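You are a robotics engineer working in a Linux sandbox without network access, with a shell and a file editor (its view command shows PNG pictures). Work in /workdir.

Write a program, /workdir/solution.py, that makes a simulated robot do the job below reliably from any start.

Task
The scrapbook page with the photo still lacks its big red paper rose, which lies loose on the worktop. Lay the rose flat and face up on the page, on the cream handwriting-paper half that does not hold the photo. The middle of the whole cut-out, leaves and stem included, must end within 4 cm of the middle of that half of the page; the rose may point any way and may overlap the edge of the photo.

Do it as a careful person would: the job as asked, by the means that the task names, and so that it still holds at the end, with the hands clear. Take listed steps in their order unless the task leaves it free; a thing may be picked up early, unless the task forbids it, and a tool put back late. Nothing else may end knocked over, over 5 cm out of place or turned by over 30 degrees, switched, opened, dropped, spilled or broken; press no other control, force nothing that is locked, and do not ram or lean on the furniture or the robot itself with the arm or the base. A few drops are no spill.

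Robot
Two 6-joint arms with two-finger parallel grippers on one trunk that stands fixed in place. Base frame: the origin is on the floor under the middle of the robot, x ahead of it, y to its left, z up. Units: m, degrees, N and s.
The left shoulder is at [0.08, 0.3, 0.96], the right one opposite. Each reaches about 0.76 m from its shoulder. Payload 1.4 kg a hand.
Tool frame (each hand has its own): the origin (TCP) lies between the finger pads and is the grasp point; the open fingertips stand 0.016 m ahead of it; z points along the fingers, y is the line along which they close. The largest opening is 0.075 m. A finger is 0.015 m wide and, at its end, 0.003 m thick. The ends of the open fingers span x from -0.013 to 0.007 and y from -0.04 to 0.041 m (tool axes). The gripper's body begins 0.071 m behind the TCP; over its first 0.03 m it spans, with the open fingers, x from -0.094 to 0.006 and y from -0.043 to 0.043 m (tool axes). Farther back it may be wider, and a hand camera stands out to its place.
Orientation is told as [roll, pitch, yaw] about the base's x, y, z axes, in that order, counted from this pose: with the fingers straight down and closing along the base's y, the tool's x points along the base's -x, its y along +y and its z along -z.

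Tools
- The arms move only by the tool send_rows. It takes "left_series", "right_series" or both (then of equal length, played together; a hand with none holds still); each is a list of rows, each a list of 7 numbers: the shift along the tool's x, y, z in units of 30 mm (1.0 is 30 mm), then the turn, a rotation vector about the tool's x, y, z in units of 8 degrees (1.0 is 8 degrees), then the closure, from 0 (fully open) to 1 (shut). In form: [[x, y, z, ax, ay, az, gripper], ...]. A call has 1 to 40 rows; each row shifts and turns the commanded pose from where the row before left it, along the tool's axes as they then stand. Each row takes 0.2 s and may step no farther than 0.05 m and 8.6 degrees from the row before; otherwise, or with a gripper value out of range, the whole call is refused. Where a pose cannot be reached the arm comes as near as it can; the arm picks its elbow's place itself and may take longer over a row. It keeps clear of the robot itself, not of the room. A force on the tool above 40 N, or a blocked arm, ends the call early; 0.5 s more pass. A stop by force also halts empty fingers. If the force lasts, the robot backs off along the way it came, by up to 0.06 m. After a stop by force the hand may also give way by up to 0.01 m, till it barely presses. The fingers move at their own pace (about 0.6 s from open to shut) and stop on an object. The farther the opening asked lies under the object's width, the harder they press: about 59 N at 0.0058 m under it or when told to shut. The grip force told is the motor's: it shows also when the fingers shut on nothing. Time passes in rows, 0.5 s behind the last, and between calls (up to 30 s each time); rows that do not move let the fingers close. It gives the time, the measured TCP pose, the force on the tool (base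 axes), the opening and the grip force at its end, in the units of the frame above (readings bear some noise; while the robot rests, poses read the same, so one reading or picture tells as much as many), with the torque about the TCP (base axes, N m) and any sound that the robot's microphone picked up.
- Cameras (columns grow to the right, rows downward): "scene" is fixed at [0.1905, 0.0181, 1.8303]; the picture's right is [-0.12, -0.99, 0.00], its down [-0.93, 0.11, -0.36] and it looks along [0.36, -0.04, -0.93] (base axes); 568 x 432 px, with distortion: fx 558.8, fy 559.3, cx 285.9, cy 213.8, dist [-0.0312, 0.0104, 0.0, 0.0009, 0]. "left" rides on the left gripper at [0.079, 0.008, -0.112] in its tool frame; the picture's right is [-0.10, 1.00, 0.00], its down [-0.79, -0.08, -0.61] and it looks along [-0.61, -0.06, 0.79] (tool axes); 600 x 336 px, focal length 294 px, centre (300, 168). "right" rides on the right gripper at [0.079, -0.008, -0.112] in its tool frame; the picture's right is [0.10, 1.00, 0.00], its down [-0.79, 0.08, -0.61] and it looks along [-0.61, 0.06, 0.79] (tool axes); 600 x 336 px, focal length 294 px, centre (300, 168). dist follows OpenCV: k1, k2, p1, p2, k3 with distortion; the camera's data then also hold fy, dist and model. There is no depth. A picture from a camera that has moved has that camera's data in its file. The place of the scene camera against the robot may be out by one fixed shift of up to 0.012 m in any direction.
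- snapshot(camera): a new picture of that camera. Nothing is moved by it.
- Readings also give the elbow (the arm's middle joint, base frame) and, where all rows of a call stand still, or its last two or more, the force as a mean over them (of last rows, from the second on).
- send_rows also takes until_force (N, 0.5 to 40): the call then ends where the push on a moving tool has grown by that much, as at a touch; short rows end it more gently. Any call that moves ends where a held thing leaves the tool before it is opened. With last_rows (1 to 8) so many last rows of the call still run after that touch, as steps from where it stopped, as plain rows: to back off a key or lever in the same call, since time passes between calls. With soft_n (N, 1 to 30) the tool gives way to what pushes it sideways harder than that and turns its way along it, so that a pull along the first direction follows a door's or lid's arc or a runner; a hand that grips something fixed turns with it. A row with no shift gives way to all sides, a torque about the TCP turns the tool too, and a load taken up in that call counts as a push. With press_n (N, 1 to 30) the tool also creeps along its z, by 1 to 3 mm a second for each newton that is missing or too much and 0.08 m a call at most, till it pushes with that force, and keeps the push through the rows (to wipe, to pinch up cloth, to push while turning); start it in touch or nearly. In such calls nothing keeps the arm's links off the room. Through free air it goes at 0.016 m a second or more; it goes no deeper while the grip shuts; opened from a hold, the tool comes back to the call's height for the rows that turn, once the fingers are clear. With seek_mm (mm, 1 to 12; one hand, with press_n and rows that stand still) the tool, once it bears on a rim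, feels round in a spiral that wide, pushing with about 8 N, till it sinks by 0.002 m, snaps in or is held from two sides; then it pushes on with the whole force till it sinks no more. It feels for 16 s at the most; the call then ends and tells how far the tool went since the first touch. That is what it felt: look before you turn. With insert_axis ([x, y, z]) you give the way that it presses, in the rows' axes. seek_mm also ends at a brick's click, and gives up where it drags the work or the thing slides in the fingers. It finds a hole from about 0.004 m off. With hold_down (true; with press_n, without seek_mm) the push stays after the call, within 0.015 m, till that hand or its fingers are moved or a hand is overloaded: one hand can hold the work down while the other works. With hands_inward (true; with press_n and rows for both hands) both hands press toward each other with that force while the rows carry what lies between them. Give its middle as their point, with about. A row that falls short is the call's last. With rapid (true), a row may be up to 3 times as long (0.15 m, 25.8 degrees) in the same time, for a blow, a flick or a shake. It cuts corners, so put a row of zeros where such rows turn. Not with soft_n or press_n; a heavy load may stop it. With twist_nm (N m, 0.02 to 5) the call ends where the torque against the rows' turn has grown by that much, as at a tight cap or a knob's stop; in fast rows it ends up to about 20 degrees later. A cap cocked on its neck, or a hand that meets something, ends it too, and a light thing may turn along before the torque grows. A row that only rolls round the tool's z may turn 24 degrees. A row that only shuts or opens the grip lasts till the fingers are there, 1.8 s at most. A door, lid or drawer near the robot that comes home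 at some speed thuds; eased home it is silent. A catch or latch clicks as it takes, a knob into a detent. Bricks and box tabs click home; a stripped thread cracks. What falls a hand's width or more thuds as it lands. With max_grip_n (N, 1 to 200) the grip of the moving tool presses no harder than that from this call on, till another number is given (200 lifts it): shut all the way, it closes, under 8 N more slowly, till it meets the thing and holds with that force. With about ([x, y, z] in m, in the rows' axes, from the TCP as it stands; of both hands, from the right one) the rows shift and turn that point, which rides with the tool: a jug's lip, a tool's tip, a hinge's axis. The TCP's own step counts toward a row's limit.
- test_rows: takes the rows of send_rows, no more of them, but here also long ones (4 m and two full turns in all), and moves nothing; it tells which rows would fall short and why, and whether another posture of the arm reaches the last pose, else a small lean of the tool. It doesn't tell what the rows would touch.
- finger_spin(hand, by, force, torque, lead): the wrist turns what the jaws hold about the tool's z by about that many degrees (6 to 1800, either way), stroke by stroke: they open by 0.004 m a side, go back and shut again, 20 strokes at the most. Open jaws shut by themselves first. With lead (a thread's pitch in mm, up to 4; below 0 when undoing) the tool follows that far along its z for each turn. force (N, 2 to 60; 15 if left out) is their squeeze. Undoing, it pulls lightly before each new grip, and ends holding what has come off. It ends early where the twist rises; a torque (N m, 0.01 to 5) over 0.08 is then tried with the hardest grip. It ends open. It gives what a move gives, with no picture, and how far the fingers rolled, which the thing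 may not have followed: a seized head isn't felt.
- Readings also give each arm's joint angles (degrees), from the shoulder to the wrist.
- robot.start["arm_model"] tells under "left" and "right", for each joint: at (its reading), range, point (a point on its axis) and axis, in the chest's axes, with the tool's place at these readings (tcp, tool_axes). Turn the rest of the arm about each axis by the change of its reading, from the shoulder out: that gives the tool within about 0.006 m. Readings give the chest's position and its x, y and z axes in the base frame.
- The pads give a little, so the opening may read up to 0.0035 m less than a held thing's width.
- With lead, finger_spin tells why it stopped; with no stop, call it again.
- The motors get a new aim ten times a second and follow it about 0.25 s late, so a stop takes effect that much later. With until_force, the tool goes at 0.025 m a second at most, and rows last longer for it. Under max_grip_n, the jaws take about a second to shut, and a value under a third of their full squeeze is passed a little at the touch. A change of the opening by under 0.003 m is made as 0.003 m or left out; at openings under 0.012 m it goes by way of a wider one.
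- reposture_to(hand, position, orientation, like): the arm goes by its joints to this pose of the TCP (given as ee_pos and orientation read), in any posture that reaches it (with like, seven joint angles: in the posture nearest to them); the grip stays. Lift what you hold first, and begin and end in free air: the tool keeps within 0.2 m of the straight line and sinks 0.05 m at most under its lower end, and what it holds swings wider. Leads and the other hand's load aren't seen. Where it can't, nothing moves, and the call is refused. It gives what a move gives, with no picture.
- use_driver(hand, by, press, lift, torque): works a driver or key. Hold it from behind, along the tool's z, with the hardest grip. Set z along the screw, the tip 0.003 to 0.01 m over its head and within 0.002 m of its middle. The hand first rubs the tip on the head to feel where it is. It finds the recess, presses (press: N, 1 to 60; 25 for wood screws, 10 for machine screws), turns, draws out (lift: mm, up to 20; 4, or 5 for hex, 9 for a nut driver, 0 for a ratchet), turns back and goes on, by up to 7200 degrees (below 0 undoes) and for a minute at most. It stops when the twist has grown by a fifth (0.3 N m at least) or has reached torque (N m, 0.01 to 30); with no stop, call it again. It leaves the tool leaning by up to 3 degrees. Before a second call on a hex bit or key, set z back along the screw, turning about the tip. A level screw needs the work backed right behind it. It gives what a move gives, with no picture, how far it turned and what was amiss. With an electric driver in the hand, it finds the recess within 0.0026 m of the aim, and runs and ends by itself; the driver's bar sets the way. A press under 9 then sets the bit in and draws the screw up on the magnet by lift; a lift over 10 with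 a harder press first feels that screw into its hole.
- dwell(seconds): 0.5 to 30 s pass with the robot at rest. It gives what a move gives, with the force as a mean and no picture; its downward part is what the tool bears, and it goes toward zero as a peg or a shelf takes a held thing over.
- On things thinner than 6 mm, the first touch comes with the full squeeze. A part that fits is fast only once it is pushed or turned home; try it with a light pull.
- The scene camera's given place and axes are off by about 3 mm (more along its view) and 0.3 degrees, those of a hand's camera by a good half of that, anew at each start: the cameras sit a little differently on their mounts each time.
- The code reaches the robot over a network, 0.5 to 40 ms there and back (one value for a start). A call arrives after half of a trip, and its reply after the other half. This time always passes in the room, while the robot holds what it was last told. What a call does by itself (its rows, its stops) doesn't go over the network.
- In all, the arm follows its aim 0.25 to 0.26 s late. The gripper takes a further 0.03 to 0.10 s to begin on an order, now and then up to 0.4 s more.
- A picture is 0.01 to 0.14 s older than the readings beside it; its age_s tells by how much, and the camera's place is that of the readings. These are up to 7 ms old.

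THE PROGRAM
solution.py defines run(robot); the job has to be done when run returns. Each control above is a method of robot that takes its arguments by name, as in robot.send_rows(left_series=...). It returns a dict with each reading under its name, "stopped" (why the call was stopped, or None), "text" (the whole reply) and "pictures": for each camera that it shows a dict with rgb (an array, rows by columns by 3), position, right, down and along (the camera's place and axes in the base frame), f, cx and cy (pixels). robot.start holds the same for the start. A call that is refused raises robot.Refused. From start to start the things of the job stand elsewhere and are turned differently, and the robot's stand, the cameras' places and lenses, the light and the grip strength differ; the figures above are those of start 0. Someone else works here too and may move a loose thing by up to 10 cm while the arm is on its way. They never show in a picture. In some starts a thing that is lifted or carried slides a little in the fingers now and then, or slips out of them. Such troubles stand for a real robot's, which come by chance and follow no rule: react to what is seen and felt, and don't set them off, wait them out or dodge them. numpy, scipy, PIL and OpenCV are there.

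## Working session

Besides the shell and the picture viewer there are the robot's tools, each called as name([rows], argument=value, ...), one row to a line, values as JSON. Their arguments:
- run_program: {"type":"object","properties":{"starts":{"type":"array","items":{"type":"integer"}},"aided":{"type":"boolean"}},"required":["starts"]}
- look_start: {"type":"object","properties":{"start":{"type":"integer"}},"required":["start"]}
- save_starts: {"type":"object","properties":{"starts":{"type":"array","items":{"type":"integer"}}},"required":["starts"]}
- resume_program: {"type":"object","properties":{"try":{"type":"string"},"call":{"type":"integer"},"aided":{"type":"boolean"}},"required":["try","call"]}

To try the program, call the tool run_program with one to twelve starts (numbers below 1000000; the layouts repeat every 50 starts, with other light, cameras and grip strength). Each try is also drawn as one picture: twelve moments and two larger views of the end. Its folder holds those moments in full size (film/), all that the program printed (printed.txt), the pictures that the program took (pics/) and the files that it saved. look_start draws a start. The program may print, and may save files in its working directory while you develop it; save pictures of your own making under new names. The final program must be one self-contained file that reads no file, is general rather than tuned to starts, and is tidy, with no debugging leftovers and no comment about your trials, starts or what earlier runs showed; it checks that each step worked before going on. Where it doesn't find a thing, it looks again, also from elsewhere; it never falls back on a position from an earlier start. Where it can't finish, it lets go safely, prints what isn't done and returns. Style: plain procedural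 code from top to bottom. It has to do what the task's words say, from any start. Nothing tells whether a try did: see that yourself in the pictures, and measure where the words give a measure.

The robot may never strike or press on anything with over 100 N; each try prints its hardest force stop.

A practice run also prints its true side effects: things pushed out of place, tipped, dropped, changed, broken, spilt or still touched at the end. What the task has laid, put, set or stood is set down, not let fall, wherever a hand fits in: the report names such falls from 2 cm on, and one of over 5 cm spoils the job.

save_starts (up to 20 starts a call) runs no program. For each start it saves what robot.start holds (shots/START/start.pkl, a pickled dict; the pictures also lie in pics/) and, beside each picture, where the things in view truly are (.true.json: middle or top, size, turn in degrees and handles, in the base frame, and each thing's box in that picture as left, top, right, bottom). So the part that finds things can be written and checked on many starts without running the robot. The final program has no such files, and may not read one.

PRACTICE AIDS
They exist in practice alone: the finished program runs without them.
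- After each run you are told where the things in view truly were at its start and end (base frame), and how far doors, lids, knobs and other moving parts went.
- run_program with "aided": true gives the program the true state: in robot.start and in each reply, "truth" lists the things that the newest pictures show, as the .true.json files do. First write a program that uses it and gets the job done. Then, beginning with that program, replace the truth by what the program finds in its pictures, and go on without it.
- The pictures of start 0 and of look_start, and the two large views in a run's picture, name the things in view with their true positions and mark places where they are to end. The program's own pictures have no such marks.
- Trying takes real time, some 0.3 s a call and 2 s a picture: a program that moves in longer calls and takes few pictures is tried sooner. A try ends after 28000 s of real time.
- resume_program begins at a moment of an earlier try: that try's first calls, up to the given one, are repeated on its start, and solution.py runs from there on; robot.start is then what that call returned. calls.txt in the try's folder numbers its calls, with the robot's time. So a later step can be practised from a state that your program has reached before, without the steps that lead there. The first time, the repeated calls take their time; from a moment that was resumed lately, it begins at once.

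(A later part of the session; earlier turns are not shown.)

```bash
cd /workdir; cat solution.py
```

```text
"""Lay the paper rose on the free half of the scrapbook page.

The rose is a card on foam pads, so the fingertips can pinch it where its edges are parallel. It is laid on the page by
its stem. Where the stem is out of reach or points the wrong way, the rose is first turned round over the worktop: by
another grip or, if none is within reach, by a push. After each move the program looks again and plans anew.
Poses are 4x4 matrices in the base frame; lengths are in metres, angles in degrees.
"""
import itertools
from collections import Counter, namedtuple

import cv2
import numpy as np
from scipy.spatial.transform import Rotation

WORKTOP = 0.90      # nominal height; the hand camera and the fingertips find the true one before each grip
CARD = 0.004        # height of the rose's face over what it lies on

# The rose's shape in mm, about the middle of the cut-out, with the bloom toward +y.
ROSE_OUTLINE = """
    35,129 39,121 46,115 49,106 46,96 39,87 35,80 46,77 50,79 59,79 67,73 70,65 80,67 89,65 95,60 87,53 79,46 82,42
    78,31 57,22 48,13 42,15 41,8 17,4 14,-11 13,-26 6,-36 2,-33 7,-22 8,-11 3,-1 -1,-3 -5,-10 -1,-22 -4,-29 -8,-27
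    -8,-20 -10,-15 -18,-35 -23,-44 -24,-51 -16,-45 -8,-44 -6,-48 -13,-51 -23,-59 -28,-70 -23,-75 -20,-87 -30,-87
    -29,-103 -25,-127 -29,-130 -32,-128 -37,-106 -39,-91 -44,-83 -46,-92 -55,-100 -60,-100 -66,-110 -76,-98 -80,-86
    -77,-75 -69,-69 -61,-67 -71,-63 -80,-65 -85,-70 -95,-68 -89,-58 -71,-43 -69,-51 -70,-59 -59,-62 -61,-51 -57,-40
    -40,-30 -39,-42 -40,-54 -52,-66 -46,-70 -35,-68 -33,-55 -31,-40 -37,-22 -49,-22 -59,-24 -61,-32 -72,-38 -76,-26
    -76,-14 -68,-4 -51,0 -50,-3 -53,-8 -44,-11 -49,-2 -56,7 -67,4 -77,7 -83,17 -81,29 -72,40 -59,45 -47,45 -39,41
    -39,38 -25,47 -23,41 -16,52 -16,65 -11,76 1,73 5,77 14,82 13,94 16,108 24,118 32,124"""
ROSE_HOLES = ("-25,28 -21,19 -31,14 -39,4 -40,-6 -44,5 -32,17", "-20,0 -17,-6 -27,-10 -33,-15 -33,-13",
              "-29,-23 -19,-19 -27,-34")
ROSE_WHITES = ("64,43 79,45 82,42 78,31 57,23 64,36", "56,58 68,65 72,64 61,59", "-55,11 -47,18 -44,4 -40,-8 -43,-10",
               "-14,12 -4,12 -10,4 -11,-4 -15,-6")
ROSE_BLOOM = """15,81 35,78 47,74 53,66 55,54 63,44 64,36 57,25 47,14 41,18 40,9 16,5 1,13 -13,13 -25,34 -15,52 -1,64
    3,74"""
DARK, CREAM, RED, LEAF, GREY = (40, 38, 36), (232, 220, 196), (215, 55, 80), (128, 110, 86), (160, 158, 156)
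CANVAS = 360        # a model is a square RGBA picture of that many mm, one pixel each
CANVAS_TO_PLANE = np.array([[0.001, 0, -0.0005 * (CANVAS - 1)], [0, 0.001, -0.0005 * (CANVAS - 1)], [0, 0, 1]])
LIKE_ENOUGH, SURELY_LIKE = 0.42, 0.60

# Places with parallel edges to hold the rose by: x and y (mm), the way the fingers point, the card's width there and
# the opening to come down with (mm), the squeeze (N), the lift (mm), and the price of using the place in a plan.
# The thorn is too small to bear the rose, so there the fingertips stay on the worktop and slide it.
Grip = namedtuple("Grip", "x y heading width opening force lift price")
GRIPS = {
    "stem": Grip(-31.2, -115, 100.5, 7, 28, 20, 22, 1.0),
    "stem from above": Grip(-31.7, -112, 280.5, 7, 26, 20, 15, 1.5),
    "left leaves": Grip(-67.5, -76, 38, 53, 70, 15, 15, 2.0),
    "left leaves from the stem": Grip(-67.5, -76, 218, 53, 70, 15, 15, 2.5),
    "top leaf": Grip(31, 102, 230, 30, 46, 15, 15, 2.0),
    "top leaf from the right": Grip(33, 104, 216, 30, 46, 15, 15, 4.5),
    "top leaf from above": Grip(31, 102, 245, 30, 48, 15, 15, 4.5),
    "thorn": Grip(-9, -48.3, 201, 5, 18, 15, -9, 6.0),
}
Plan = namedtuple("Plan", "hand grip extra_lean target onto_page")
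RETRY_SHIFTS = (0, 0.0025, -0.0025)     # along the fingers, for repeated tries at one grip

# Where no grip is within reach, a fingertip pushes at the straight side of the round leaf. The rose then swings about
# a point PUSH_RADIUS to the left of the push, and its top leaf comes round toward the arm.
Push = namedtuple("Push", "hand roll lean length")
PUSH_PLACE, PUSH_HEADING, PUSH_RADIUS = (-0.06, 0.045), 271, 0.127
PUSH_PRICE, PUSH_OPENING = 8, 0.012
PUSH_LEANS = {44: 0, 50: 1, 55: 2}      # of the fingers from the vertical, and the price of each
RUN_UP = 0.02       # the fingertip comes down that far short of the leaf

MIDDLE = np.array([-0.003, 0.004, 0])   # between the middle of the rose's outline and that of its area
PAGE_SIZE = 0.304
FREE_HALF = np.array([-PAGE_SIZE / 4, 0, 0])    # middle of the half without the photo, in the page's frame
CLOSE_ENOUGH = 0.03
CARRY_HEIGHT, HOVER_HEIGHT = 0.022, 0.016
TOUCH = 0.007       # aimed that far into the worktop, the soft arm rests its fingertips on it with a few newtons
MOST_MOVES = 15
# Where to look from, in this order: the camera and, for a hand's camera, its place to the left of the robot's middle.
LOOKOUTS = (("scene", None), ("scene", None), ("right", -0.3), ("left", 0.1), ("right", -0.12), ("right", -0.42),
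            ("left", 0.25))

# The robot.
LEAN = 40           # of the fingers from the vertical: gives reach, and keeps the hand camera off the worktop
EXTRA_LEANS = {0: 0, 5: 0.6, 10: 5.0}   # more lean for the end of the reach, and its price in a plan
FINGERTIP = np.array([0.007, 0, 0.0167])
FULL_OPENING = 0.075
MOST_ROWS = 40
FINGER_HULL = [*itertools.product((0.008, -0.006), (-0.002, 0.005), [0.019]),
               *itertools.product((0.008, -0.05), (-0.002, 0.028), [-0.07])]
FINGERS_DOWN = np.diag([-1.0, 1.0, -1.0, 1.0])
SIDE = {"left": 1, "right": -1}
SHOULDER = {hand: np.array([0.06, 0.3 * side, 0.96]) for hand, side in SIDE.items()}
UPPER_ARM, FOREARM, WRIST_LINK = 0.264, 0.2523, 0.0737
WRIST_IN_TOOL = np.array([-0.0415, 0, -0.167, 1])


# ---------------------------------------------------------------- poses

def shift(x, y, z):
    pose = np.eye(4)
    pose[:3, 3] = x, y, z
    return pose


def turn(x, y, z):
    """The turn by this rotation vector."""
    pose = np.eye(4)
    pose[:3, :3] = cv2.Rodrigues(np.radians([x, y, z], dtype=float))[0]
    return pose


def flat_pose(x, y, z, yaw):
    return shift(x, y, z) @ turn(0, 0, yaw)


def yaw_of(pose):
    return np.degrees(np.arctan2(pose[1, 0], pose[0, 0]))


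def wrap(angle):
    return (angle + 180) % 360 - 180


def turned_about(point, rotation):
    return shift(*point) @ rotation @ shift(*-np.asarray(point))


def gap(a, b):
    """The level distance between two poses."""
    return np.linalg.norm(a[:2, 3] - b[:2, 3])


# ---------------------------------------------------------------- models of the rose and the page

def corners(text):
    return np.array([pair.split(",") for pair in text.split()], float)


def box(left, right, low, high):
    return np.array([[left, low], [right, low], [right, high], [left, high]], float)


def region(*polygons):
    """A mask of these polygons at four pixels a mm."""
    mask = np.zeros((4 * CANVAS, 4 * CANVAS), np.uint8)
    cv2.fillPoly(mask, [np.int32(4 * p + 2 * CANVAS) for p in polygons], 1)
    return mask


def paint(layers):
    canvas = np.zeros((4 * CANVAS, 4 * CANVAS, 4), np.float32)
    for mask, colour in layers:
        canvas[mask > 0] = (*colour, 1)
    return cv2.resize(canvas, (CANVAS, CANVAS), interpolation=cv2.INTER_AREA)


def rose_model():
    card = region(corners(ROSE_OUTLINE), *map(corners, ROSE_HOLES))
    inside_border = cv2.distanceTransform(card, cv2.DIST_L2, 5) > 7
    return paint([(card, CREAM), (inside_border, LEAF), (region(*map(corners, ROSE_WHITES)), CREAM),
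                  (region(corners(ROSE_BLOOM)), RED)])


def page_model():
    """The page as one reads it: chalkboard at +y, the photo at +x, the handwriting paper at -x."""
    repeats = np.arange(-168, 160, 63)
    blocks = [box(max(x, -152), min(x + 28, 152), 31, 76) for x in repeats]
    stripes = [box(x + d, x + d + 6, 31, 76) for x in repeats[:-1] for d in (36, 49)]
    flowers = cv2.ellipse2Poly((34, -64), (34, 26), 0, 0, 360, 20)
    return paint([(region(box(-152, 152, -151, 151)), DARK), (region(box(-152, 152, -129, 79)), CREAM),
                  (region(box(-152, -22, 90, 144), box(-14, 152, 102, 151)), (90, 86, 82)),
                  (region(*blocks), RED), (region(*stripes), (110, 70, 70)),
                  (region(box(-16, 104, -130, 37)), GREY), (region(box(-9, 92, -122, 27)), DARK),
                  (region(box(-9, 66, -52, 11)), (195, 185, 175)), (region(flowers), (130, 55, 48))])


# ---------------------------------------------------------------- finding a model in a picture

def take_view(picture):
    """A picture without distortion, with its lens matrix, its camera's pose and a mask of the usable pixels."""
    lens = np.array([[picture["f"], 0, picture["cx"] - 0.5],
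                     [0, picture.get("fy", picture["f"]), picture["cy"] - 0.5], [0, 0, 1]])
    rgb = np.asarray(picture["rgb"], np.float32)
    usable = np.ones(rgb.shape[:2], np.float32)
    if picture.get("dist") is not None:
        rgb, usable = (cv2.undistort(image, lens, np.asarray(picture["dist"], float)) for image in (rgb, usable))
    axes = np.array([picture["right"], picture["down"], picture["along"]]).T
    camera = shift(*picture["position"])
    camera[:3, :3] = Rotation.from_matrix(axes).as_matrix()
    return {"rgb": rgb, "lens": lens, "camera": camera, "usable": np.float32(usable > 0.99)}


def pixels_of(view, pose, points):
    """Where points given in the frame of a pose show in the view."""
    seen = (view["lens"] @ (np.linalg.inv(view["camera"]) @ pose)[:3]) @ np.c_[points, np.ones(len(points))].T
    return np.float32(seen[:2] / np.maximum(seen[2], 0.005)).T


def hide_fingers(view, tool, opening):
    for side in (-1, 1):
        finger = np.array([[x, side * (opening / 2 + y), z] for x, y, z in FINGER_HULL])
        cv2.fillConvexPoly(view["usable"], cv2.convexHull(np.int32(pixels_of(view, tool, finger))), 0)
    view["usable"][int(0.75 * len(view["usable"])):] = 0


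def plane_to_pixels(view, pose):
    return view["lens"] @ (np.linalg.inv(view["camera"]) @ pose)[:3, [0, 1, 3]]


def blur(image, sigma, weight=None):
    if weight is None:
        return cv2.GaussianBlur(image, (0, 0), sigma)
    return blur(image * weight[..., None], sigma) / (blur(weight, sigma)[..., None] + 1e-4)


def features(rgb, usable, sigma):
    """Local contrast in brightness and in redness, freed of the strength and colour of the light."""
    channels = np.dstack([rgb[..., 1], rgb[..., 0] - rgb[..., 1]])
    band = (blur(channels, sigma, usable) - blur(channels, 3 * sigma, usable)) * usable[..., None]
    return band / np.sqrt(blur(band * band, 3 * sigma) + np.float32([6, 12]) ** 2)


def sample(image, pixels):
    return cv2.remap(image, pixels[:, None], None, cv2.INTER_LINEAR)[:, 0]


def candidates(view, model, planes, span, twist, sigma):
    """The four likeliest poses of the model on any of the planes, within span and twist of the plane's origin."""
    cell = 0.004
    size = int(CANVAS * 0.001 / cell)
    wide = size + 2 * int(span / cell)
    grid = np.array([[cell, 0, -cell * (wide - 1) / 2], [0, cell, -cell * (wide - 1) / 2], [0, 0, 1]])
    small = cv2.resize(model, (size, size), interpolation=cv2.INTER_AREA)
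    patterns = [features(small[..., :3] + (1 - small[..., 3:]) * np.float32(ground), np.ones((size, size), np.float32),
                         sigma) * blur(small[..., 3], 1)[..., None] for ground in (DARK, CREAM)]
    backward = cv2.WARP_INVERSE_MAP | cv2.INTER_LINEAR
    found = []
    for plane in planes:
        to_pixels = plane_to_pixels(view, plane) @ grid
        top, usable = (cv2.warpPerspective(image, to_pixels, (wide, wide), flags=backward)
                       for image in (blur(view["rgb"], 0.8), view["usable"]))
        ahead = np.tensordot(to_pixels[2, 1::-1], np.indices((wide, wide)), 1) + to_pixels[2, 2] > 0
        top = features(top, np.float32((usable > 0.99) & ahead), sigma)
        for yaw in range(-twist, twist + 1, 4):
            spin = cv2.getRotationMatrix2D(((size - 1) / 2,) * 2, -float(yaw), 1)
            for pattern in patterns:
                scores = cv2.matchTemplate(top, cv2.warpAffine(pattern, spin, (size, size)), cv2.TM_CCORR)
                _, score, _, place = cv2.minMaxLoc(scores)
                x, y = (np.array(place) - (wide - size) / 2) * cell
                found.append((score, plane @ flat_pose(x, y, 0, yaw)))
    chosen = []
    for _, pose in sorted(found, key=lambda entry: -entry[0]):
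        if len(chosen) < 4 and all(gap(pose, other) > 0.012 or abs(wrap(yaw_of(pose) - yaw_of(other))) > 6
                                   for other in chosen):
            chosen.append(pose)
    return chosen


def draw(view, model, pose):
    """The view as it would be with the model at this pose, on the blurred surroundings."""
    high, wide = view["usable"].shape
    double = np.array([[2, 0, 0.5], [0, 2, 0.5], [0, 0, 1]])
    layer = cv2.warpPerspective(model, double @ plane_to_pixels(view, pose) @ CANVAS_TO_PLANE, (2 * wide, 2 * high))
    layer = cv2.resize(layer, (wide, high), interpolation=cv2.INTER_AREA)
    around = view["usable"] * (cv2.dilate(layer[..., 3], np.ones((3, 3))) < 0.02)
    return layer[..., :3] + (1 - layer[..., 3:]) * blur(view["rgb"], 6, around)


def likeness_of(a, b):
    return float((a * b).sum() / np.sqrt((a * a).sum() * (b * b).sum() + 1e-6))


def nudged(pose, step):
    """The pose after a small step: three shifts in mm and three turns in half degrees, in its own axes."""
    return pose @ shift(*step[:3] * 0.001) @ turn(*step[3:] * 0.5)


def fit(view, model, pose, sigmas, keep_level):
    """Refine a pose from coarse to fine. Gives it with the likeness (up to 1) and the share of the model in view."""
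    rows, columns = np.nonzero(cv2.dilate(model[..., 3], np.ones((9, 9)))[::2, ::2] > 0.5)
    points = np.c_[2 * columns, 2 * rows, np.ones(len(rows))] @ CANVAS_TO_PLANE.T * [1, 1, 0]
    points = points[::1 + len(points) // 9000]
    free = np.eye(6)[[0, 1, 5]] if keep_level else np.eye(6)
    usable = cv2.erode(view["usable"], np.ones((3, 3)))
    for sigma in sigmas:
        actual = features(view["rgb"], view["usable"], sigma)
        drawn = features(draw(view, model, pose), view["usable"], sigma)
        pixels = pixels_of(view, pose, points)
        wanted, in_view = sample(drawn, pixels), sample(usable, pixels)
        gradient = np.dstack([sample(np.gradient(drawn, axis=axis), pixels) for axis in (1, 0)])
        flows = np.array([pixels_of(view, nudged(pose, 0.1 * step), points) - pixels for step in free]) / 0.1
        for _ in range(8):
            pixels = pixels_of(view, pose, points)
            weight = np.minimum(in_view, sample(usable, pixels))[:, None]
            seen = sample(actual, pixels)
            slopes = (np.einsum("nca,kna->knc", gradient, flows) * weight).reshape(len(free), -1).astype(float)
            step = np.linalg.solve(slopes @ slopes.T + 0.3 * np.eye(len(free)), slopes @ (-seen * weight).ravel()
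                                   + slopes @ (wanted * weight).ravel() * likeness_of(seen * weight, wanted * weight))
< truncated lines 292-448 >
...(ahead, above)
    bend = np.arccos(np.clip((stretch ** 2 - UPPER_ARM ** 2 - FOREARM ** 2) / (2 * UPPER_ARM * FOREARM), -1, 1))
    shoulder = np.arctan2(ahead, above) - np.arctan2(FOREARM * np.sin(bend), UPPER_ARM + FOREARM * np.cos(bend))
    elbow = np.degrees(bend) + 13.8
    wrist_bend = np.degrees(pitch - shoulder) - elbow
    spare = np.minimum.reduce([88 - np.abs(wrist_bend), 118 - np.abs(np.degrees(roll)), 160 - elbow])
    return np.minimum(UPPER_ARM + FOREARM - stretch, 0.002 * spare)


# ---------------------------------------------------------------- planning

def goal_of(page):
    return page @ shift(*FREE_HALF)


def strain(hand, spots, extra_lean):
    """The price of holding the rose at each of these spots: it rises steeply toward the end of the reach."""
    margin = reach_margin(hand, spots @ tool_over(shift(0, 0, CARRY_HEIGHT) @ turn(0, -extra_lean, 0)))
    return np.where(margin > -0.025, 3 * np.exp(-margin / 0.012), np.inf)


def ways_to_take(rose, tries):
    """Each hand, grip and extra lean, with its price anywhere and its strain where the rose lies.

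    A grip gets dearer with each try, so that one that doesn't help gives way to another.
    """
    ways = list(itertools.product(SIDE, GRIPS, EXTRA_LEANS))
    prices = [GRIPS[name].price + EXTRA_LEANS[extra_lean] + tries[hand, name] for hand, name, extra_lean in ways]
    strains = [strain(hand, rose @ grip_spot(name), extra_lean) * (1 + tries[hand, name])
               for hand, name, extra_lean in ways]
    return ways, np.array(prices)[:, None], np.array(strains)[:, None]


def plan_push(rose, tries):
    """The push that makes a rose at the end of the reach easiest to take; None if no push is worth its price."""
    _, prices, strains = ways_to_take(rose, tries)
    best, best_price = None, np.min(prices + strains)
    for hand, roll, lean in itertools.product(SIDE, (90, -90), PUSH_LEANS):
        for length in np.arange(-RUN_UP, 0.19, 0.01):
            price = PUSH_PRICE * (1 + tries[hand, "push"]) + PUSH_LEANS[lean] + length / 0.035
            margin = reach_margin(hand, push_spot(hand, rose, length) @ pushing_tool(roll, lean))
            if margin < 0.005 or price > best_price:
                break
            _, prices, strains = ways_to_take(swung(rose, length), tries)
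            price += np.min(prices + strains)
            if length > RUN_UP and price < best_price:
                best, best_price = Push(hand, roll, lean, length), price
    return best


def plan_move(rose, page, tries):
    """The first of the cheapest series of moves that ends with the rose on the goal; None if there is none.

    The rose may be put down on the bare worktop beside the page, or, held by its stem, on or short of the goal. The
    fingers stay behind the line of the page's near edge, where the worktop is sure to be.
    """
    goal = goal_of(page)[:3, 3]
    toward = (SHOULDER["right"] - goal) * [1, 1, 0]
    places = [(goal + short * toward / np.linalg.norm(toward), (short / 0.01) ** 2 if short < 0.02 else np.inf, True)
              for short in (0, 0.008, 0.016, 0.04, 0.07)]
    places += [((page @ shift(x, y, 0))[:3, 3], np.inf, False)
               for x in (0.31, 0.35, 0.39) for y in (-0.09, -0.06, -0.03, 0, 0.04)]
    yaws = np.arange(0, 360, 5)
    targets = np.array([flat_pose(*place[:2], place[2] + CARD, yaw) @ shift(*-MIDDLE)
                        for place, _, _ in places for yaw in yaws])
    to_finish = np.repeat([price for _, price, _ in places], len(yaws))
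    on_page = np.repeat([flag for _, _, flag in places], len(yaws))

    ways, prices, first_strains = ways_to_take(rose, tries)
    strains = np.empty((len(ways), len(targets)))
    for way, (hand, name, extra_lean) in enumerate(ways):
        spots = targets @ grip_spot(name)
        barred = (on_page & (name != "stem")) | (spots[:, 0, 3] < page[0, 3] - PAGE_SIZE / 2)
        strains[way] = np.where(barred, np.inf, strain(hand, spots, extra_lean))
    for _ in range(3):
        onward = np.min(strains + to_finish, axis=1, keepdims=True)
        to_finish = np.minimum(to_finish, np.min(strains + prices + onward, axis=0))
    totals = first_strains + prices + strains + to_finish
    way, choice = np.unravel_index(totals.argmin(), totals.shape)
    return Plan(*ways[way], targets[choice], on_page[choice]) if np.isfinite(totals.min()) else None


# ---------------------------------------------------------------- looking

def park(bot, hand, far=False):
    """Lift the hand straight up and take it out of the scene camera's way."""
    aim = bot["aim"][hand]
    move(bot, hand, shift(0, 0, max(0, WORKTOP + 0.07 - aim[2, 3])) @ aim, 0.02)
    x, y, heading = (0.2, 0.66, 70) if far else (0.36, 0.52, 30)
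    tool = tool_over(flat_pose(x, y * SIDE[hand], WORKTOP + 0.1, heading * SIDE[hand]))
    move(bot, hand, tool, 0.04)
    settle_at(bot, hand, tool)


def view_from_over_worktop(bot, hand, y):
    """A hand camera's view down on the worktop, taken that far to the left of the robot's middle."""
    spot = flat_pose(0.45, y, WORKTOP + 0.15, 0)
    move(bot, hand, tool_over(spot @ turn(0, LEAN - 20, 0)), 0.04)
    view = look(bot, hand)
    park(bot, hand)
    return view


def hide_rose(view, rose):
    outline = corners(ROSE_OUTLINE) / 1000 @ np.eye(2, 3)
    cv2.fillPoly(view["usable"], [np.int32(pixels_of(view, rose, outline))], 0)


def survey(bot):
    """The poses of the rose and the page, each None if no camera finds it."""
    found = {"rose": None, "page": None}
    for attempt, (camera, y) in enumerate(LOOKOUTS):
        if attempt == 1:
            for hand in SIDE:
                park(bot, hand, far=True)
        view = look(bot, camera) if camera == "scene" else view_from_over_worktop(bot, camera, y)
        for name, height in (("rose", WORKTOP + CARD), ("page", WORKTOP)):
            if found[name] is None:
                pose = (find_from_above(view, bot[name], height) if camera == "scene"
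                        else find_from_hand(view, bot[name], shift(0.56, y, height), 0.2, 180))
                if pose is not None:
                    found[name] = flat_pose(pose[0, 3], pose[1, 3], height, yaw_of(pose))
                    if name == "rose":
                        hide_rose(view, pose)
        if all(pose is not None for pose in found.values()):
            break
    return found["rose"], found["page"]


# ---------------------------------------------------------------- handling the rose

def offset(bot, hand, spot):
    """Where the fingertips are, in the frame of a spot."""
    return (np.linalg.inv(spot) @ spot_of(measured(bot, hand)))[:3, 3]


def hover_pose(hand, spot, extra_lean=0):
    """The tool's pose just over a spot, with that much extra lean or more if the reach needs it; else None."""
    tools = np.array([tool_over(spot @ shift(0, 0, HOVER_HEIGHT) @ turn(0, -extra, 0))
                      for extra in range(extra_lean, max(EXTRA_LEANS) + 1)])
    margins = np.minimum(reach_margin(hand, tools), 0.004)
    return tools[margins.argmax()] if margins.max() > -0.002 else None


def approach(bot, hand, rose, place, extra_lean):
    """Come down to just over a place on the rose, following the rose till it lies still. Gives its pose, or None."""
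    behind = max(0, -np.linalg.inv(place)[0, 3])
    high_view = shift(-behind - 0.03, 0, 0.06)
    low_view = shift(*max(0, behind - 0.05) * np.array([-1, 0, 0.2]))
    low = False
    for _ in range(8):
        tool = hover_pose(hand, rose @ place @ low_view) if low else tool_over(rose @ place @ high_view)
        if tool is None:
            return None
        move(bot, hand, tool, 0.015 if low else 0.035)
        seen = find_from_hand(look(bot, hand), bot["rose"], rose)
        if seen is None and not low:
            return None
        change = np.inf if seen is None else np.linalg.norm(((seen - rose) @ place)[:3, 3])
        if low and change < 0.006:
            tool = hover_pose(hand, seen @ place, extra_lean)
            return seen if tool is not None and move(bot, hand, tool, 0.015) else None
        rose, low = rose if seen is None else seen, change < 0.035
    return None


def lower(bot, hand, spot, leeway):
    """Lower the fingertips onto a spot in small steps, till they sink no more. Gives their height over it.

    A stall more than leeway above the spot may be the joints' friction, so it has to last longer to count.
    """
    heights = [np.inf, np.inf]
    for _ in range(30):
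        x, y, z = offset(bot, hand, spot)
        lag = z - (np.linalg.inv(spot) @ spot_of(bot["aim"][hand]))[2, 3]
        if z < -2 * leeway or (heights[-2] - z < 0.0018 and lag > (TOUCH if z < leeway else 2.3 * TOUCH)):
            break
        heights.append(z)
        step = spot[:3, :3] @ [-x / 2, -y / 2, -0.004 if z > 0.008 else -0.0025]
        if not move(bot, hand, shift(*step) @ bot["aim"][hand]):
            break
    return offset(bot, hand, spot)[2]


def holds(bot, hand, name):
    """Whether the fingers are shut on something as wide as the card is at this grip."""
    width = 1000 * bot["reading"][hand + "_width"]
    return bot["closure"][hand] == 1 and max(2, GRIPS[name].width - 6) < width < GRIPS[name].width + 4


def take_hold(bot, plan, rose, tries):
    """Pinch the rose at the planned grip. Gives its pose as the hand's camera sees it, or None if it isn't held."""
    hand, name = plan.hand, plan.grip
    bot["closure"][hand] = 1 - GRIPS[name].opening / 1000 / FULL_OPENING
    place = grip_spot(name) @ shift(RETRY_SHIFTS[tries % len(RETRY_SHIFTS)], 0, 0)
    rose = approach(bot, hand, rose, place, plan.extra_lean)
    if rose is None or lower(bot, hand, rose @ place, 0.0015) > CARD:
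        return None
    shut = set_opening(bot, hand, 0, max_grip_n=GRIPS[name].force)
    return rose if shut and holds(bot, hand, name) else None


def slanted(hand, spot, slant):
    """A level spot as the arm's readings have it: they are off by a slant that turns with the arm's bearing."""
    return turned_about(spot[:3, 3], turn(*turn(0, 0, bearing(hand, spot))[:3, :3] @ slant)) @ spot


def bring(bot, plan, rose):
    """Lift the held rose and carry it to just over the target. Gives whether it is still held there."""
    hand, name, target = plan.hand, plan.grip, plan.target
    tips = spot_of(measured(bot, hand))
    level, place = flat_pose(*tips[:3, 3], yaw_of(tips)), grip_spot(name)
    slant = rotation_vector(turn(0, 0, -bearing(hand, level)) @ rose @ turn(0, 0, bearing(hand, level) - yaw_of(rose)))
    against_droop = -1.5 * np.sign(np.linalg.inv(place)[0, 3]) if GRIPS[name].lift > 0 else 0
    lift = shift(0, 0, GRIPS[name].lift / 1000) @ turn(0, against_droop, 0)
    lift = lift @ np.linalg.inv(slanted(hand, level, slant)) @ tips
    if not move(bot, hand, tool_over(slanted(hand, level, slant) @ lift), 0.008) or not holds(bot, hand, name):
        return False

    start = level @ np.linalg.inv(place)
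    way, swing = (target - start)[:3, 3] * [1, 1, 0], yaw_of(target @ place) - yaw_of(level)
    parts = np.linspace(0, 1, int(max(np.linalg.norm(way) / 0.015, abs(swing) / 3.5)) + 3)[1:]
    spots = [shift(*way * (1 - (1 - part) ** 1.5)) @ start @ turn(0, 0, swing * part) @ place for part in parts]
    if not follow(bot, hand, [tool_over(slanted(hand, spot, slant) @ lift) for spot in spots]):
        return False

    if plan.onto_page and holds(bot, hand, name):
        height = WORKTOP + CARD + offset(bot, hand, spots[-1])[2]
        seen = find_from_above(look(bot, "scene"), bot["rose"], height, target)
        if seen is not None:
            x, y, _, _ = (target - seen) @ [*MIDDLE, 1]
            move(bot, hand, shift(x, y, 0) @ bot["aim"][hand], 0.012)
    return holds(bot, hand, name)


def let_go(bot, hand, name):
    """Set down what is held, ease off so that the opening fingers drag nothing, and take the hand away."""
    if holds(bot, hand, name):
        tips = spot_of(measured(bot, hand))
        lower(bot, hand, flat_pose(*tips[:2, 3], WORKTOP, yaw_of(tips)), 0.005)
        pressed = (spot_of(measured(bot, hand)) - spot_of(bot["aim"][hand]))[2, 3]
        move(bot, hand, shift(0, 0, pressed + 0.001) @ bot["aim"][hand])
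    if bot["closure"][hand] == 1:
        set_opening(bot, hand, GRIPS[name].opening / 1000, max_grip_n=200)
    park(bot, hand)


def push_round(bot, push, rose):
    """Swing the rose round on the worktop with one fingertip. Gives whether the whole push was made."""
    hand, tool = push.hand, pushing_tool(push.roll, push.lean)
    bot["closure"][hand] = 1 - PUSH_OPENING / FULL_OPENING
    rose = approach(bot, hand, rose, np.linalg.inv(rose) @ push_spot(hand, rose, -0.035), 0)
    if rose is None:
        return False
    start = push_spot(hand, rose, -RUN_UP)
    way_down = [shift(0, 0, 0.03) @ bot["aim"][hand]] + [start @ shift(0, 0, z) @ tool for z in (0.045, HOVER_HEIGHT)]
    if not all(move(bot, hand, pose, 0.02) for pose in way_down):
        return False
    if lower(bot, hand, start @ shift(*spot_of(tool)[:3, 3]), 0.005) > 2 * CARD:
        return False
    pressed = np.linalg.inv(start) @ bot["aim"][hand]
    there, back = np.arange(-RUN_UP, push.length, 0.005), push.length - RUN_UP * np.array([0, 0, 0, 0.5, 1, 1.5])
    return follow(bot, hand, [push_spot(hand, rose, length) @ pressed for length in (*there, *back)])


# ---------------------------------------------------------------- the job

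def run(robot):
    bot = {"robot": robot, "reading": robot.start, "closure": dict.fromkeys(SIDE, 0.0),
           "rose": rose_model(), "page": page_model()}
    bot["aim"] = {hand: measured(bot, hand) for hand in SIDE}
    for hand in SIDE:
        park(bot, hand)

    tries = Counter()
    for moves in range(MOST_MOVES + 1):
        rose, page = survey(bot)
        if rose is None or page is None:
            print("Not done: no camera finds the", "rose." if rose is None else "page.")
            return
        miss = gap(rose @ shift(*MIDDLE), goal_of(page))
        if miss < CLOSE_ENOUGH:
            print(f"Done: the rose lies {1000 * miss:.0f} mm from the middle of the page's free half.")
            return
        push, plan = plan_push(rose, tries), plan_move(rose, page, tries)
        if (push is None and plan is None) or moves == MOST_MOVES:
            print(f"Not done: the rose is {1000 * miss:.0f} mm from its place, and no hand gets it there.")
            return

        if push is not None:
            if not push_round(bot, push, rose):
                print(f"The {push.hand} hand couldn't push the rose round; looking again.")
            park(bot, push.hand)
            tries[push.hand, "push"] += 1
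            continue

        rose = take_hold(bot, plan, rose, tries[plan.hand, plan.grip])
        if rose is None or not bring(bot, plan, rose):
            print(f"The {plan.hand} hand missed or lost the rose ({plan.grip}); looking again.")
        let_go(bot, plan.hand, plan.grip)
        tries[plan.hand, plan.grip] += 1
```

```bash
cd /workdir; sed -n 288,452p solution.py
```

```text
            seen = sample(actual, pixels)
            slopes = (np.einsum("nca,kna->knc", gradient, flows) * weight).reshape(len(free), -1).astype(float)
            step = np.linalg.solve(slopes @ slopes.T + 0.3 * np.eye(len(free)), slopes @ (-seen * weight).ravel()
                                   + slopes @ (wanted * weight).ravel() * likeness_of(seen * weight, wanted * weight))
            pose = nudged(pose, 1.4 * step @ free / max(1, np.abs(step).max() / 6))
    return pose, likeness_of(seen * weight, wanted * weight), float(weight.mean())


def best_fit(view, model, poses, sigmas, keep_level):
    """The first of the poses that fits well, else the one that fits best; None if none is like the model."""
    best, best_likeness = None, LIKE_ENOUGH
    for guess in poses:
        pose, likeness, share = fit(view, model, guess, sigmas, keep_level)
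        if likeness > best_likeness and share > 0.3:
            best, best_likeness = pose, likeness
        if best_likeness > SURELY_LIKE:
            break
    return best


def find_from_above(view, model, height, near=None):
    """The model's pose on a level plane in the scene camera's view, anywhere before the robot or near a pose."""
    if near is None:
        poses = candidates(view, model, [shift(0.55, -0.1, height)], 0.5, 180, 0.6)
    else:
        plane = flat_pose(near[0, 3], near[1, 3], height, yaw_of(near))
        poses = candidates(view, model, [plane], 0.13, 20, 0.6)
    return best_fit(view, model, poses, (2, 1.2, 0.8), True)


def find_from_hand(view, model, near, span=0.13, twist=12):
    """The model's full pose in a hand camera's view, which may look some degrees higher or lower than it is told."""
    eye, across = view["camera"][:3, 3], view["camera"][:3, 0]
    planes = [turned_about(eye, turn(*across * error)) @ near for error in (0, -2, 2, -4.5, 4.5)]
    return best_fit(view, model, [near] + candidates(view, model, planes, span, twist, 1.0), (5, 3, 2, 1.3, 1.3), False)


# ---------------------------------------------------------------- moving

def measured(bot, hand):
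    pose = shift(*bot["reading"][hand + "_ee_pos"])
    pose[:3, :3] = Rotation.from_euler("xyz", bot["reading"][hand + "_orientation"], degrees=True).as_matrix()
    return pose @ FINGERS_DOWN


def tool_over(spot):
    """The tool's pose with its fingertips on this spot, leaning along the spot's x."""
    return spot @ turn(0, -LEAN, 0) @ FINGERS_DOWN @ shift(*-FINGERTIP)


def spot_of(tool):
    return tool @ np.linalg.inv(tool_over(np.eye(4)))


def grip_spot(name):
    """Where the fingertips stand for a grip, in the rose's frame."""
    return flat_pose(GRIPS[name].x / 1000, GRIPS[name].y / 1000, -CARD, GRIPS[name].heading)


def bearing(hand, pose):
    x, y, _ = pose[:3, 3] - SHOULDER[hand]
    return np.degrees(np.arctan2(y, x))


def swung(rose, length):
    """The rose's pose after a push of that length."""
    pivot = flat_pose(*PUSH_PLACE, 0, PUSH_HEADING) @ shift(0, PUSH_RADIUS, 0)
    return rose @ turned_about(pivot[:3, 3], turn(0, 0, np.degrees(length / PUSH_RADIUS)))


def push_spot(hand, rose, length):
    """Where the fingertip stands after a push of that length. It points between the push's way and the arm's."""
    spot = swung(rose, length) @ flat_pose(*PUSH_PLACE, -CARD, PUSH_HEADING)
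    return spot @ turn(0, 0, np.clip(wrap(bearing(hand, spot) - yaw_of(spot)) / 2, -35, 35))


def pushing_tool(roll, lean):
    """The tool's pose with one fingertip at the origin: rolled onto its side, it can lean and reach further."""
    tip = np.array([-0.003, -np.sign(roll) * (PUSH_OPENING / 2 + 0.003), FINGERTIP[2]])
    return turn(0, -lean, 0) @ FINGERS_DOWN @ turn(0, 0, roll) @ shift(*-tip)


def rotation_vector(pose):
    return Rotation.from_matrix(pose[:3, :3]).as_rotvec(degrees=True)


def line(start, end, step=0.03, twist=6):
    """Poses on the straight way from start to end, a row apart."""
    way, spin = end[:3, 3] - start[:3, 3], rotation_vector(np.linalg.inv(start) @ end)
    count = int(max(np.linalg.norm(way) / step, np.linalg.norm(spin) / twist)) + 1
    return [shift(*way * part) @ start @ turn(*spin * part) for part in np.arange(1, count + 1) / count]


def within_reach(hand, tool):
    """The pose, drawn toward the shoulder as far as is needed to reach it."""
    inward = (SHOULDER[hand] - tool[:3, 3]) * [1, 1, 0]
    tries = np.array([shift(*inward * part) @ tool for part in np.arange(0, 0.15, 0.002)])
    return tries[np.argmax(np.minimum(reach_margin(hand, tries), 0.003))]


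def follow(bot, hand, poses, **options):
    """Move the tool through these poses. Gives False if the move was refused, was stopped or fell short."""
    path = [bot["aim"][hand]]
    for pose in poses:
        path += line(path[-1], within_reach(hand, pose), 0.045, 8)
    for first in range(0, len(path) - 1, MOST_ROWS):
        part = path[first:first + MOST_ROWS + 1]
        steps = [np.linalg.inv(before) @ after for before, after in zip(part, part[1:])]
        rows = [np.r_[step[:3, 3] / 0.03, rotation_vector(step) / 8, bot["closure"][hand]].tolist() for step in steps]
        try:
            bot["reading"] = bot["robot"].send_rows(**{hand + "_series": rows}, **options)
        except bot["robot"].Refused as refusal:
            print("A move was refused:", refusal)
            return False
        bot["aim"][hand] = part[-1]
        if bot["reading"]["stopped"] or "out of reach" in bot["reading"]["text"]:
            print("A move ended early:", bot["reading"]["stopped"] or "out of reach")
            bot["aim"][hand] = measured(bot, hand)
            return False
    return True


def move(bot, hand, pose, step=0.03):
    return follow(bot, hand, line(bot["aim"][hand], pose, step))


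def set_opening(bot, hand, opening, **options):
    bot["closure"][hand] = 1 - opening / FULL_OPENING
    return follow(bot, hand, [bot["aim"][hand]] * 3, **options)


def settle_at(bot, hand, tool):
    """Name a nearby pose outright: rows are relative, so a move that ends early leaves the robot's aim unknown."""
    angles = Rotation.from_matrix((tool @ FINGERS_DOWN)[:3, :3]).as_euler("xyz", degrees=True)
    try:
        bot["reading"] = bot["robot"].reposture_to(hand=hand, position=tool[:3, 3].tolist(),
                                                   orientation=angles.tolist(),
                                                   like=list(bot["reading"][hand + "_joint angles"]))
        bot["aim"][hand] = measured(bot, hand) if bot["reading"]["stopped"] else tool
    except bot["robot"].Refused as refusal:
        print("A move was refused:", refusal)


def look(bot, camera):
    reply = bot["robot"].snapshot(camera=camera)
    view = take_view(reply["pictures"][camera])
    if camera in SIDE:
        hide_fingers(view, measured(bot, camera), bot["reading"][camera + "_width"])
    return view


def reach_margin(hand, tools):
    """How far each of these tool poses lies within the arm's reach and joint ranges (a degree counts as 2 mm)."""
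    wrist = (tools @ WRIST_IN_TOOL)[..., :3] - SHOULDER[hand]
    radius = np.hypot(wrist[..., 0], wrist[..., 1])
    out = wrist * [1, 1, 0] / radius[..., None]
    across = np.cross([0, 0, 1], out)
    pitch = np.pi - np.arctan2((tools[..., :3, 2] * out).sum(-1), -tools[..., 2, 2])
    roll = np.arctan2((tools[..., :3, 0] * across).sum(-1), (tools[..., :3, 1] * across).sum(-1))
    ahead, above = radius - 0.02 - WRIST_LINK * np.sin(pitch), wrist[..., 2] - WRIST_LINK * np.cos(pitch)
    stretch = np.hypot(ahead, above)
    bend = np.arccos(np.clip((stretch ** 2 - UPPER_ARM ** 2 - FOREARM ** 2) / (2 * UPPER_ARM * FOREARM), -1, 1))
    shoulder = np.arctan2(ahead, above) - np.arctan2(FOREARM * np.sin(bend), UPPER_ARM + FOREARM * np.cos(bend))
    elbow = np.degrees(bend) + 13.8
    wrist_bend = np.degrees(pitch - shoulder) - elbow
```

View /workdir/runs/051_start49/film.png

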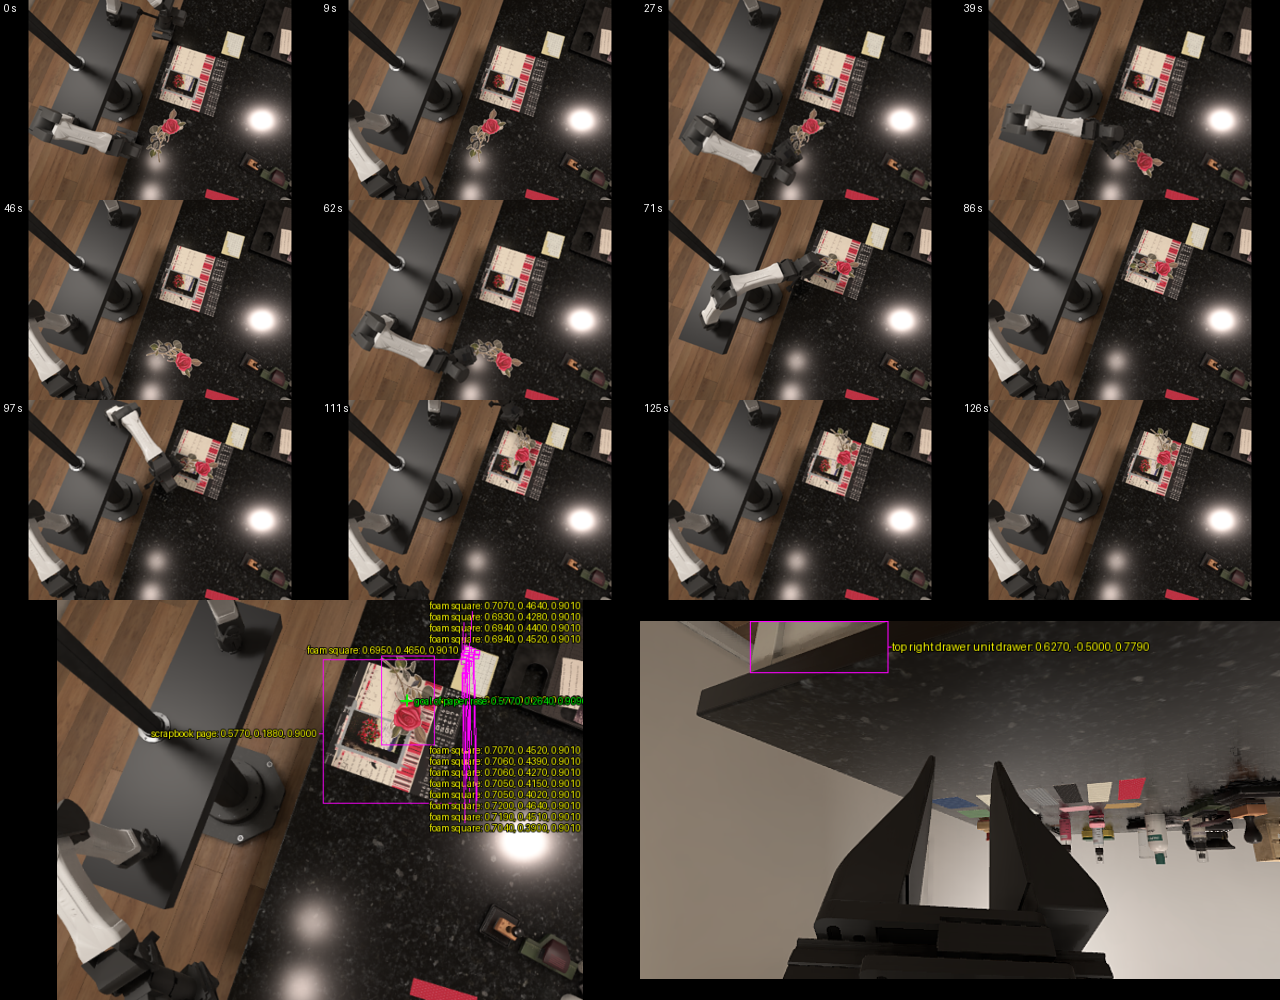

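```bash
cd /workdir; cut -c1-170 runs/051_start49/calls.txt
```

```text
1 1.7 s send_rows
2 4.1 s send_rows
3 4.8 s reposture_to
4 6.3 s send_rows
5 8.7 s send_rows
6 9.4 s reposture_to
7 9.5 s snapshot
8 15.3 s send_rows
9 15.3 s snapshot
10 17.2 s send_rows
11 17.2 s snapshot
12 18.5 s send_rows
13 19.2 s send_rows
14 19.9 s send_rows
15 20.7 s send_rows
16 21.4 s send_rows
17 22.2 s send_rows
18 22.9 s send_rows
19 23.7 s send_rows
20 24.4 s send_rows
21 26.7 s send_rows
22 28.1 s send_rows
23 33.6 s send_rows
24 34.4 s send_rows
25 35.1 s send_rows
26 35.9 s send_rows
27 36.6 s send_rows
28 37.4 s send_rows
29 38.2 s send_rows
30 38.9 s send_rows
31 39.6 s send_rows
32 40.4 s send_rows
33 41.7 s send_rows
34 42.9 s send_rows
35 45.0 s send_rows
36 45.8 s reposture_to
37 45.8 s snapshot
38 50.9 s send_rows
39 50.9 s snapshot
40 52.7 s send_rows
41 52.8 s snapshot
42 54.0 s send_rows
43 54.8 s send_rows
44 55.5 s send_rows
45 56.2 s send_rows
46 57.0 s send_rows
47 57.7 s send_rows
48 58.5 s send_rows
49 59.2 s send_rows
50 59.9 s send_rows
51 62.5 s send_rows
52 64.1 s send_rows
53 71.3 s send_rows
54 71.3 s snapshot
55 72.7 s send_rows
56 73.5 s send_rows
57 74.2 s send_rows
58 75.0 s send_rows
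59 75.7 s send_rows
60 76.4 s send_rows
61 77.2 s send_rows
62 77.9 s send_rows
63 78.7 s send_rows
64 80.0 s send_rows
65 81.1 s send_rows
66 84.9 s send_rows
67 85.6 s reposture_to
68 85.7 s snapshot
69 91.9 s send_rows
70 91.9 s snapshot
71 94.4 s send_rows
72 94.4 s snapshot
73 95.6 s send_rows
74 96.4 s send_rows
75 97.1 s send_rows
76 97.9 s send_rows
77 98.6 s send_rows
78 99.3 s send_rows
79 100.1 s send_rows
80 100.8 s send_rows
81 101.6 s send_rows
82 103.9 s send_rows
83 105.2 s send_rows
84 110.6 s send_rows
85 110.6 s snapshot
86 111.8 s send_rows
87 112.5 s send_rows
88 113.2 s send_rows
89 114.0 s send_rows
90 114.7 s send_rows
91 115.5 s send_rows
92 116.2 s send_rows
93 117.0 s send_rows
94 117.7 s send_rows
95 118.4 s send_rows
96 119.2 s send_rows
97 119.9 s send_rows
98 121.2 s send_rows
99 122.4 s send_rows
100 124.9 s send_rows
101 125.7 s reposture_to
102 125.7 s snapshot
```

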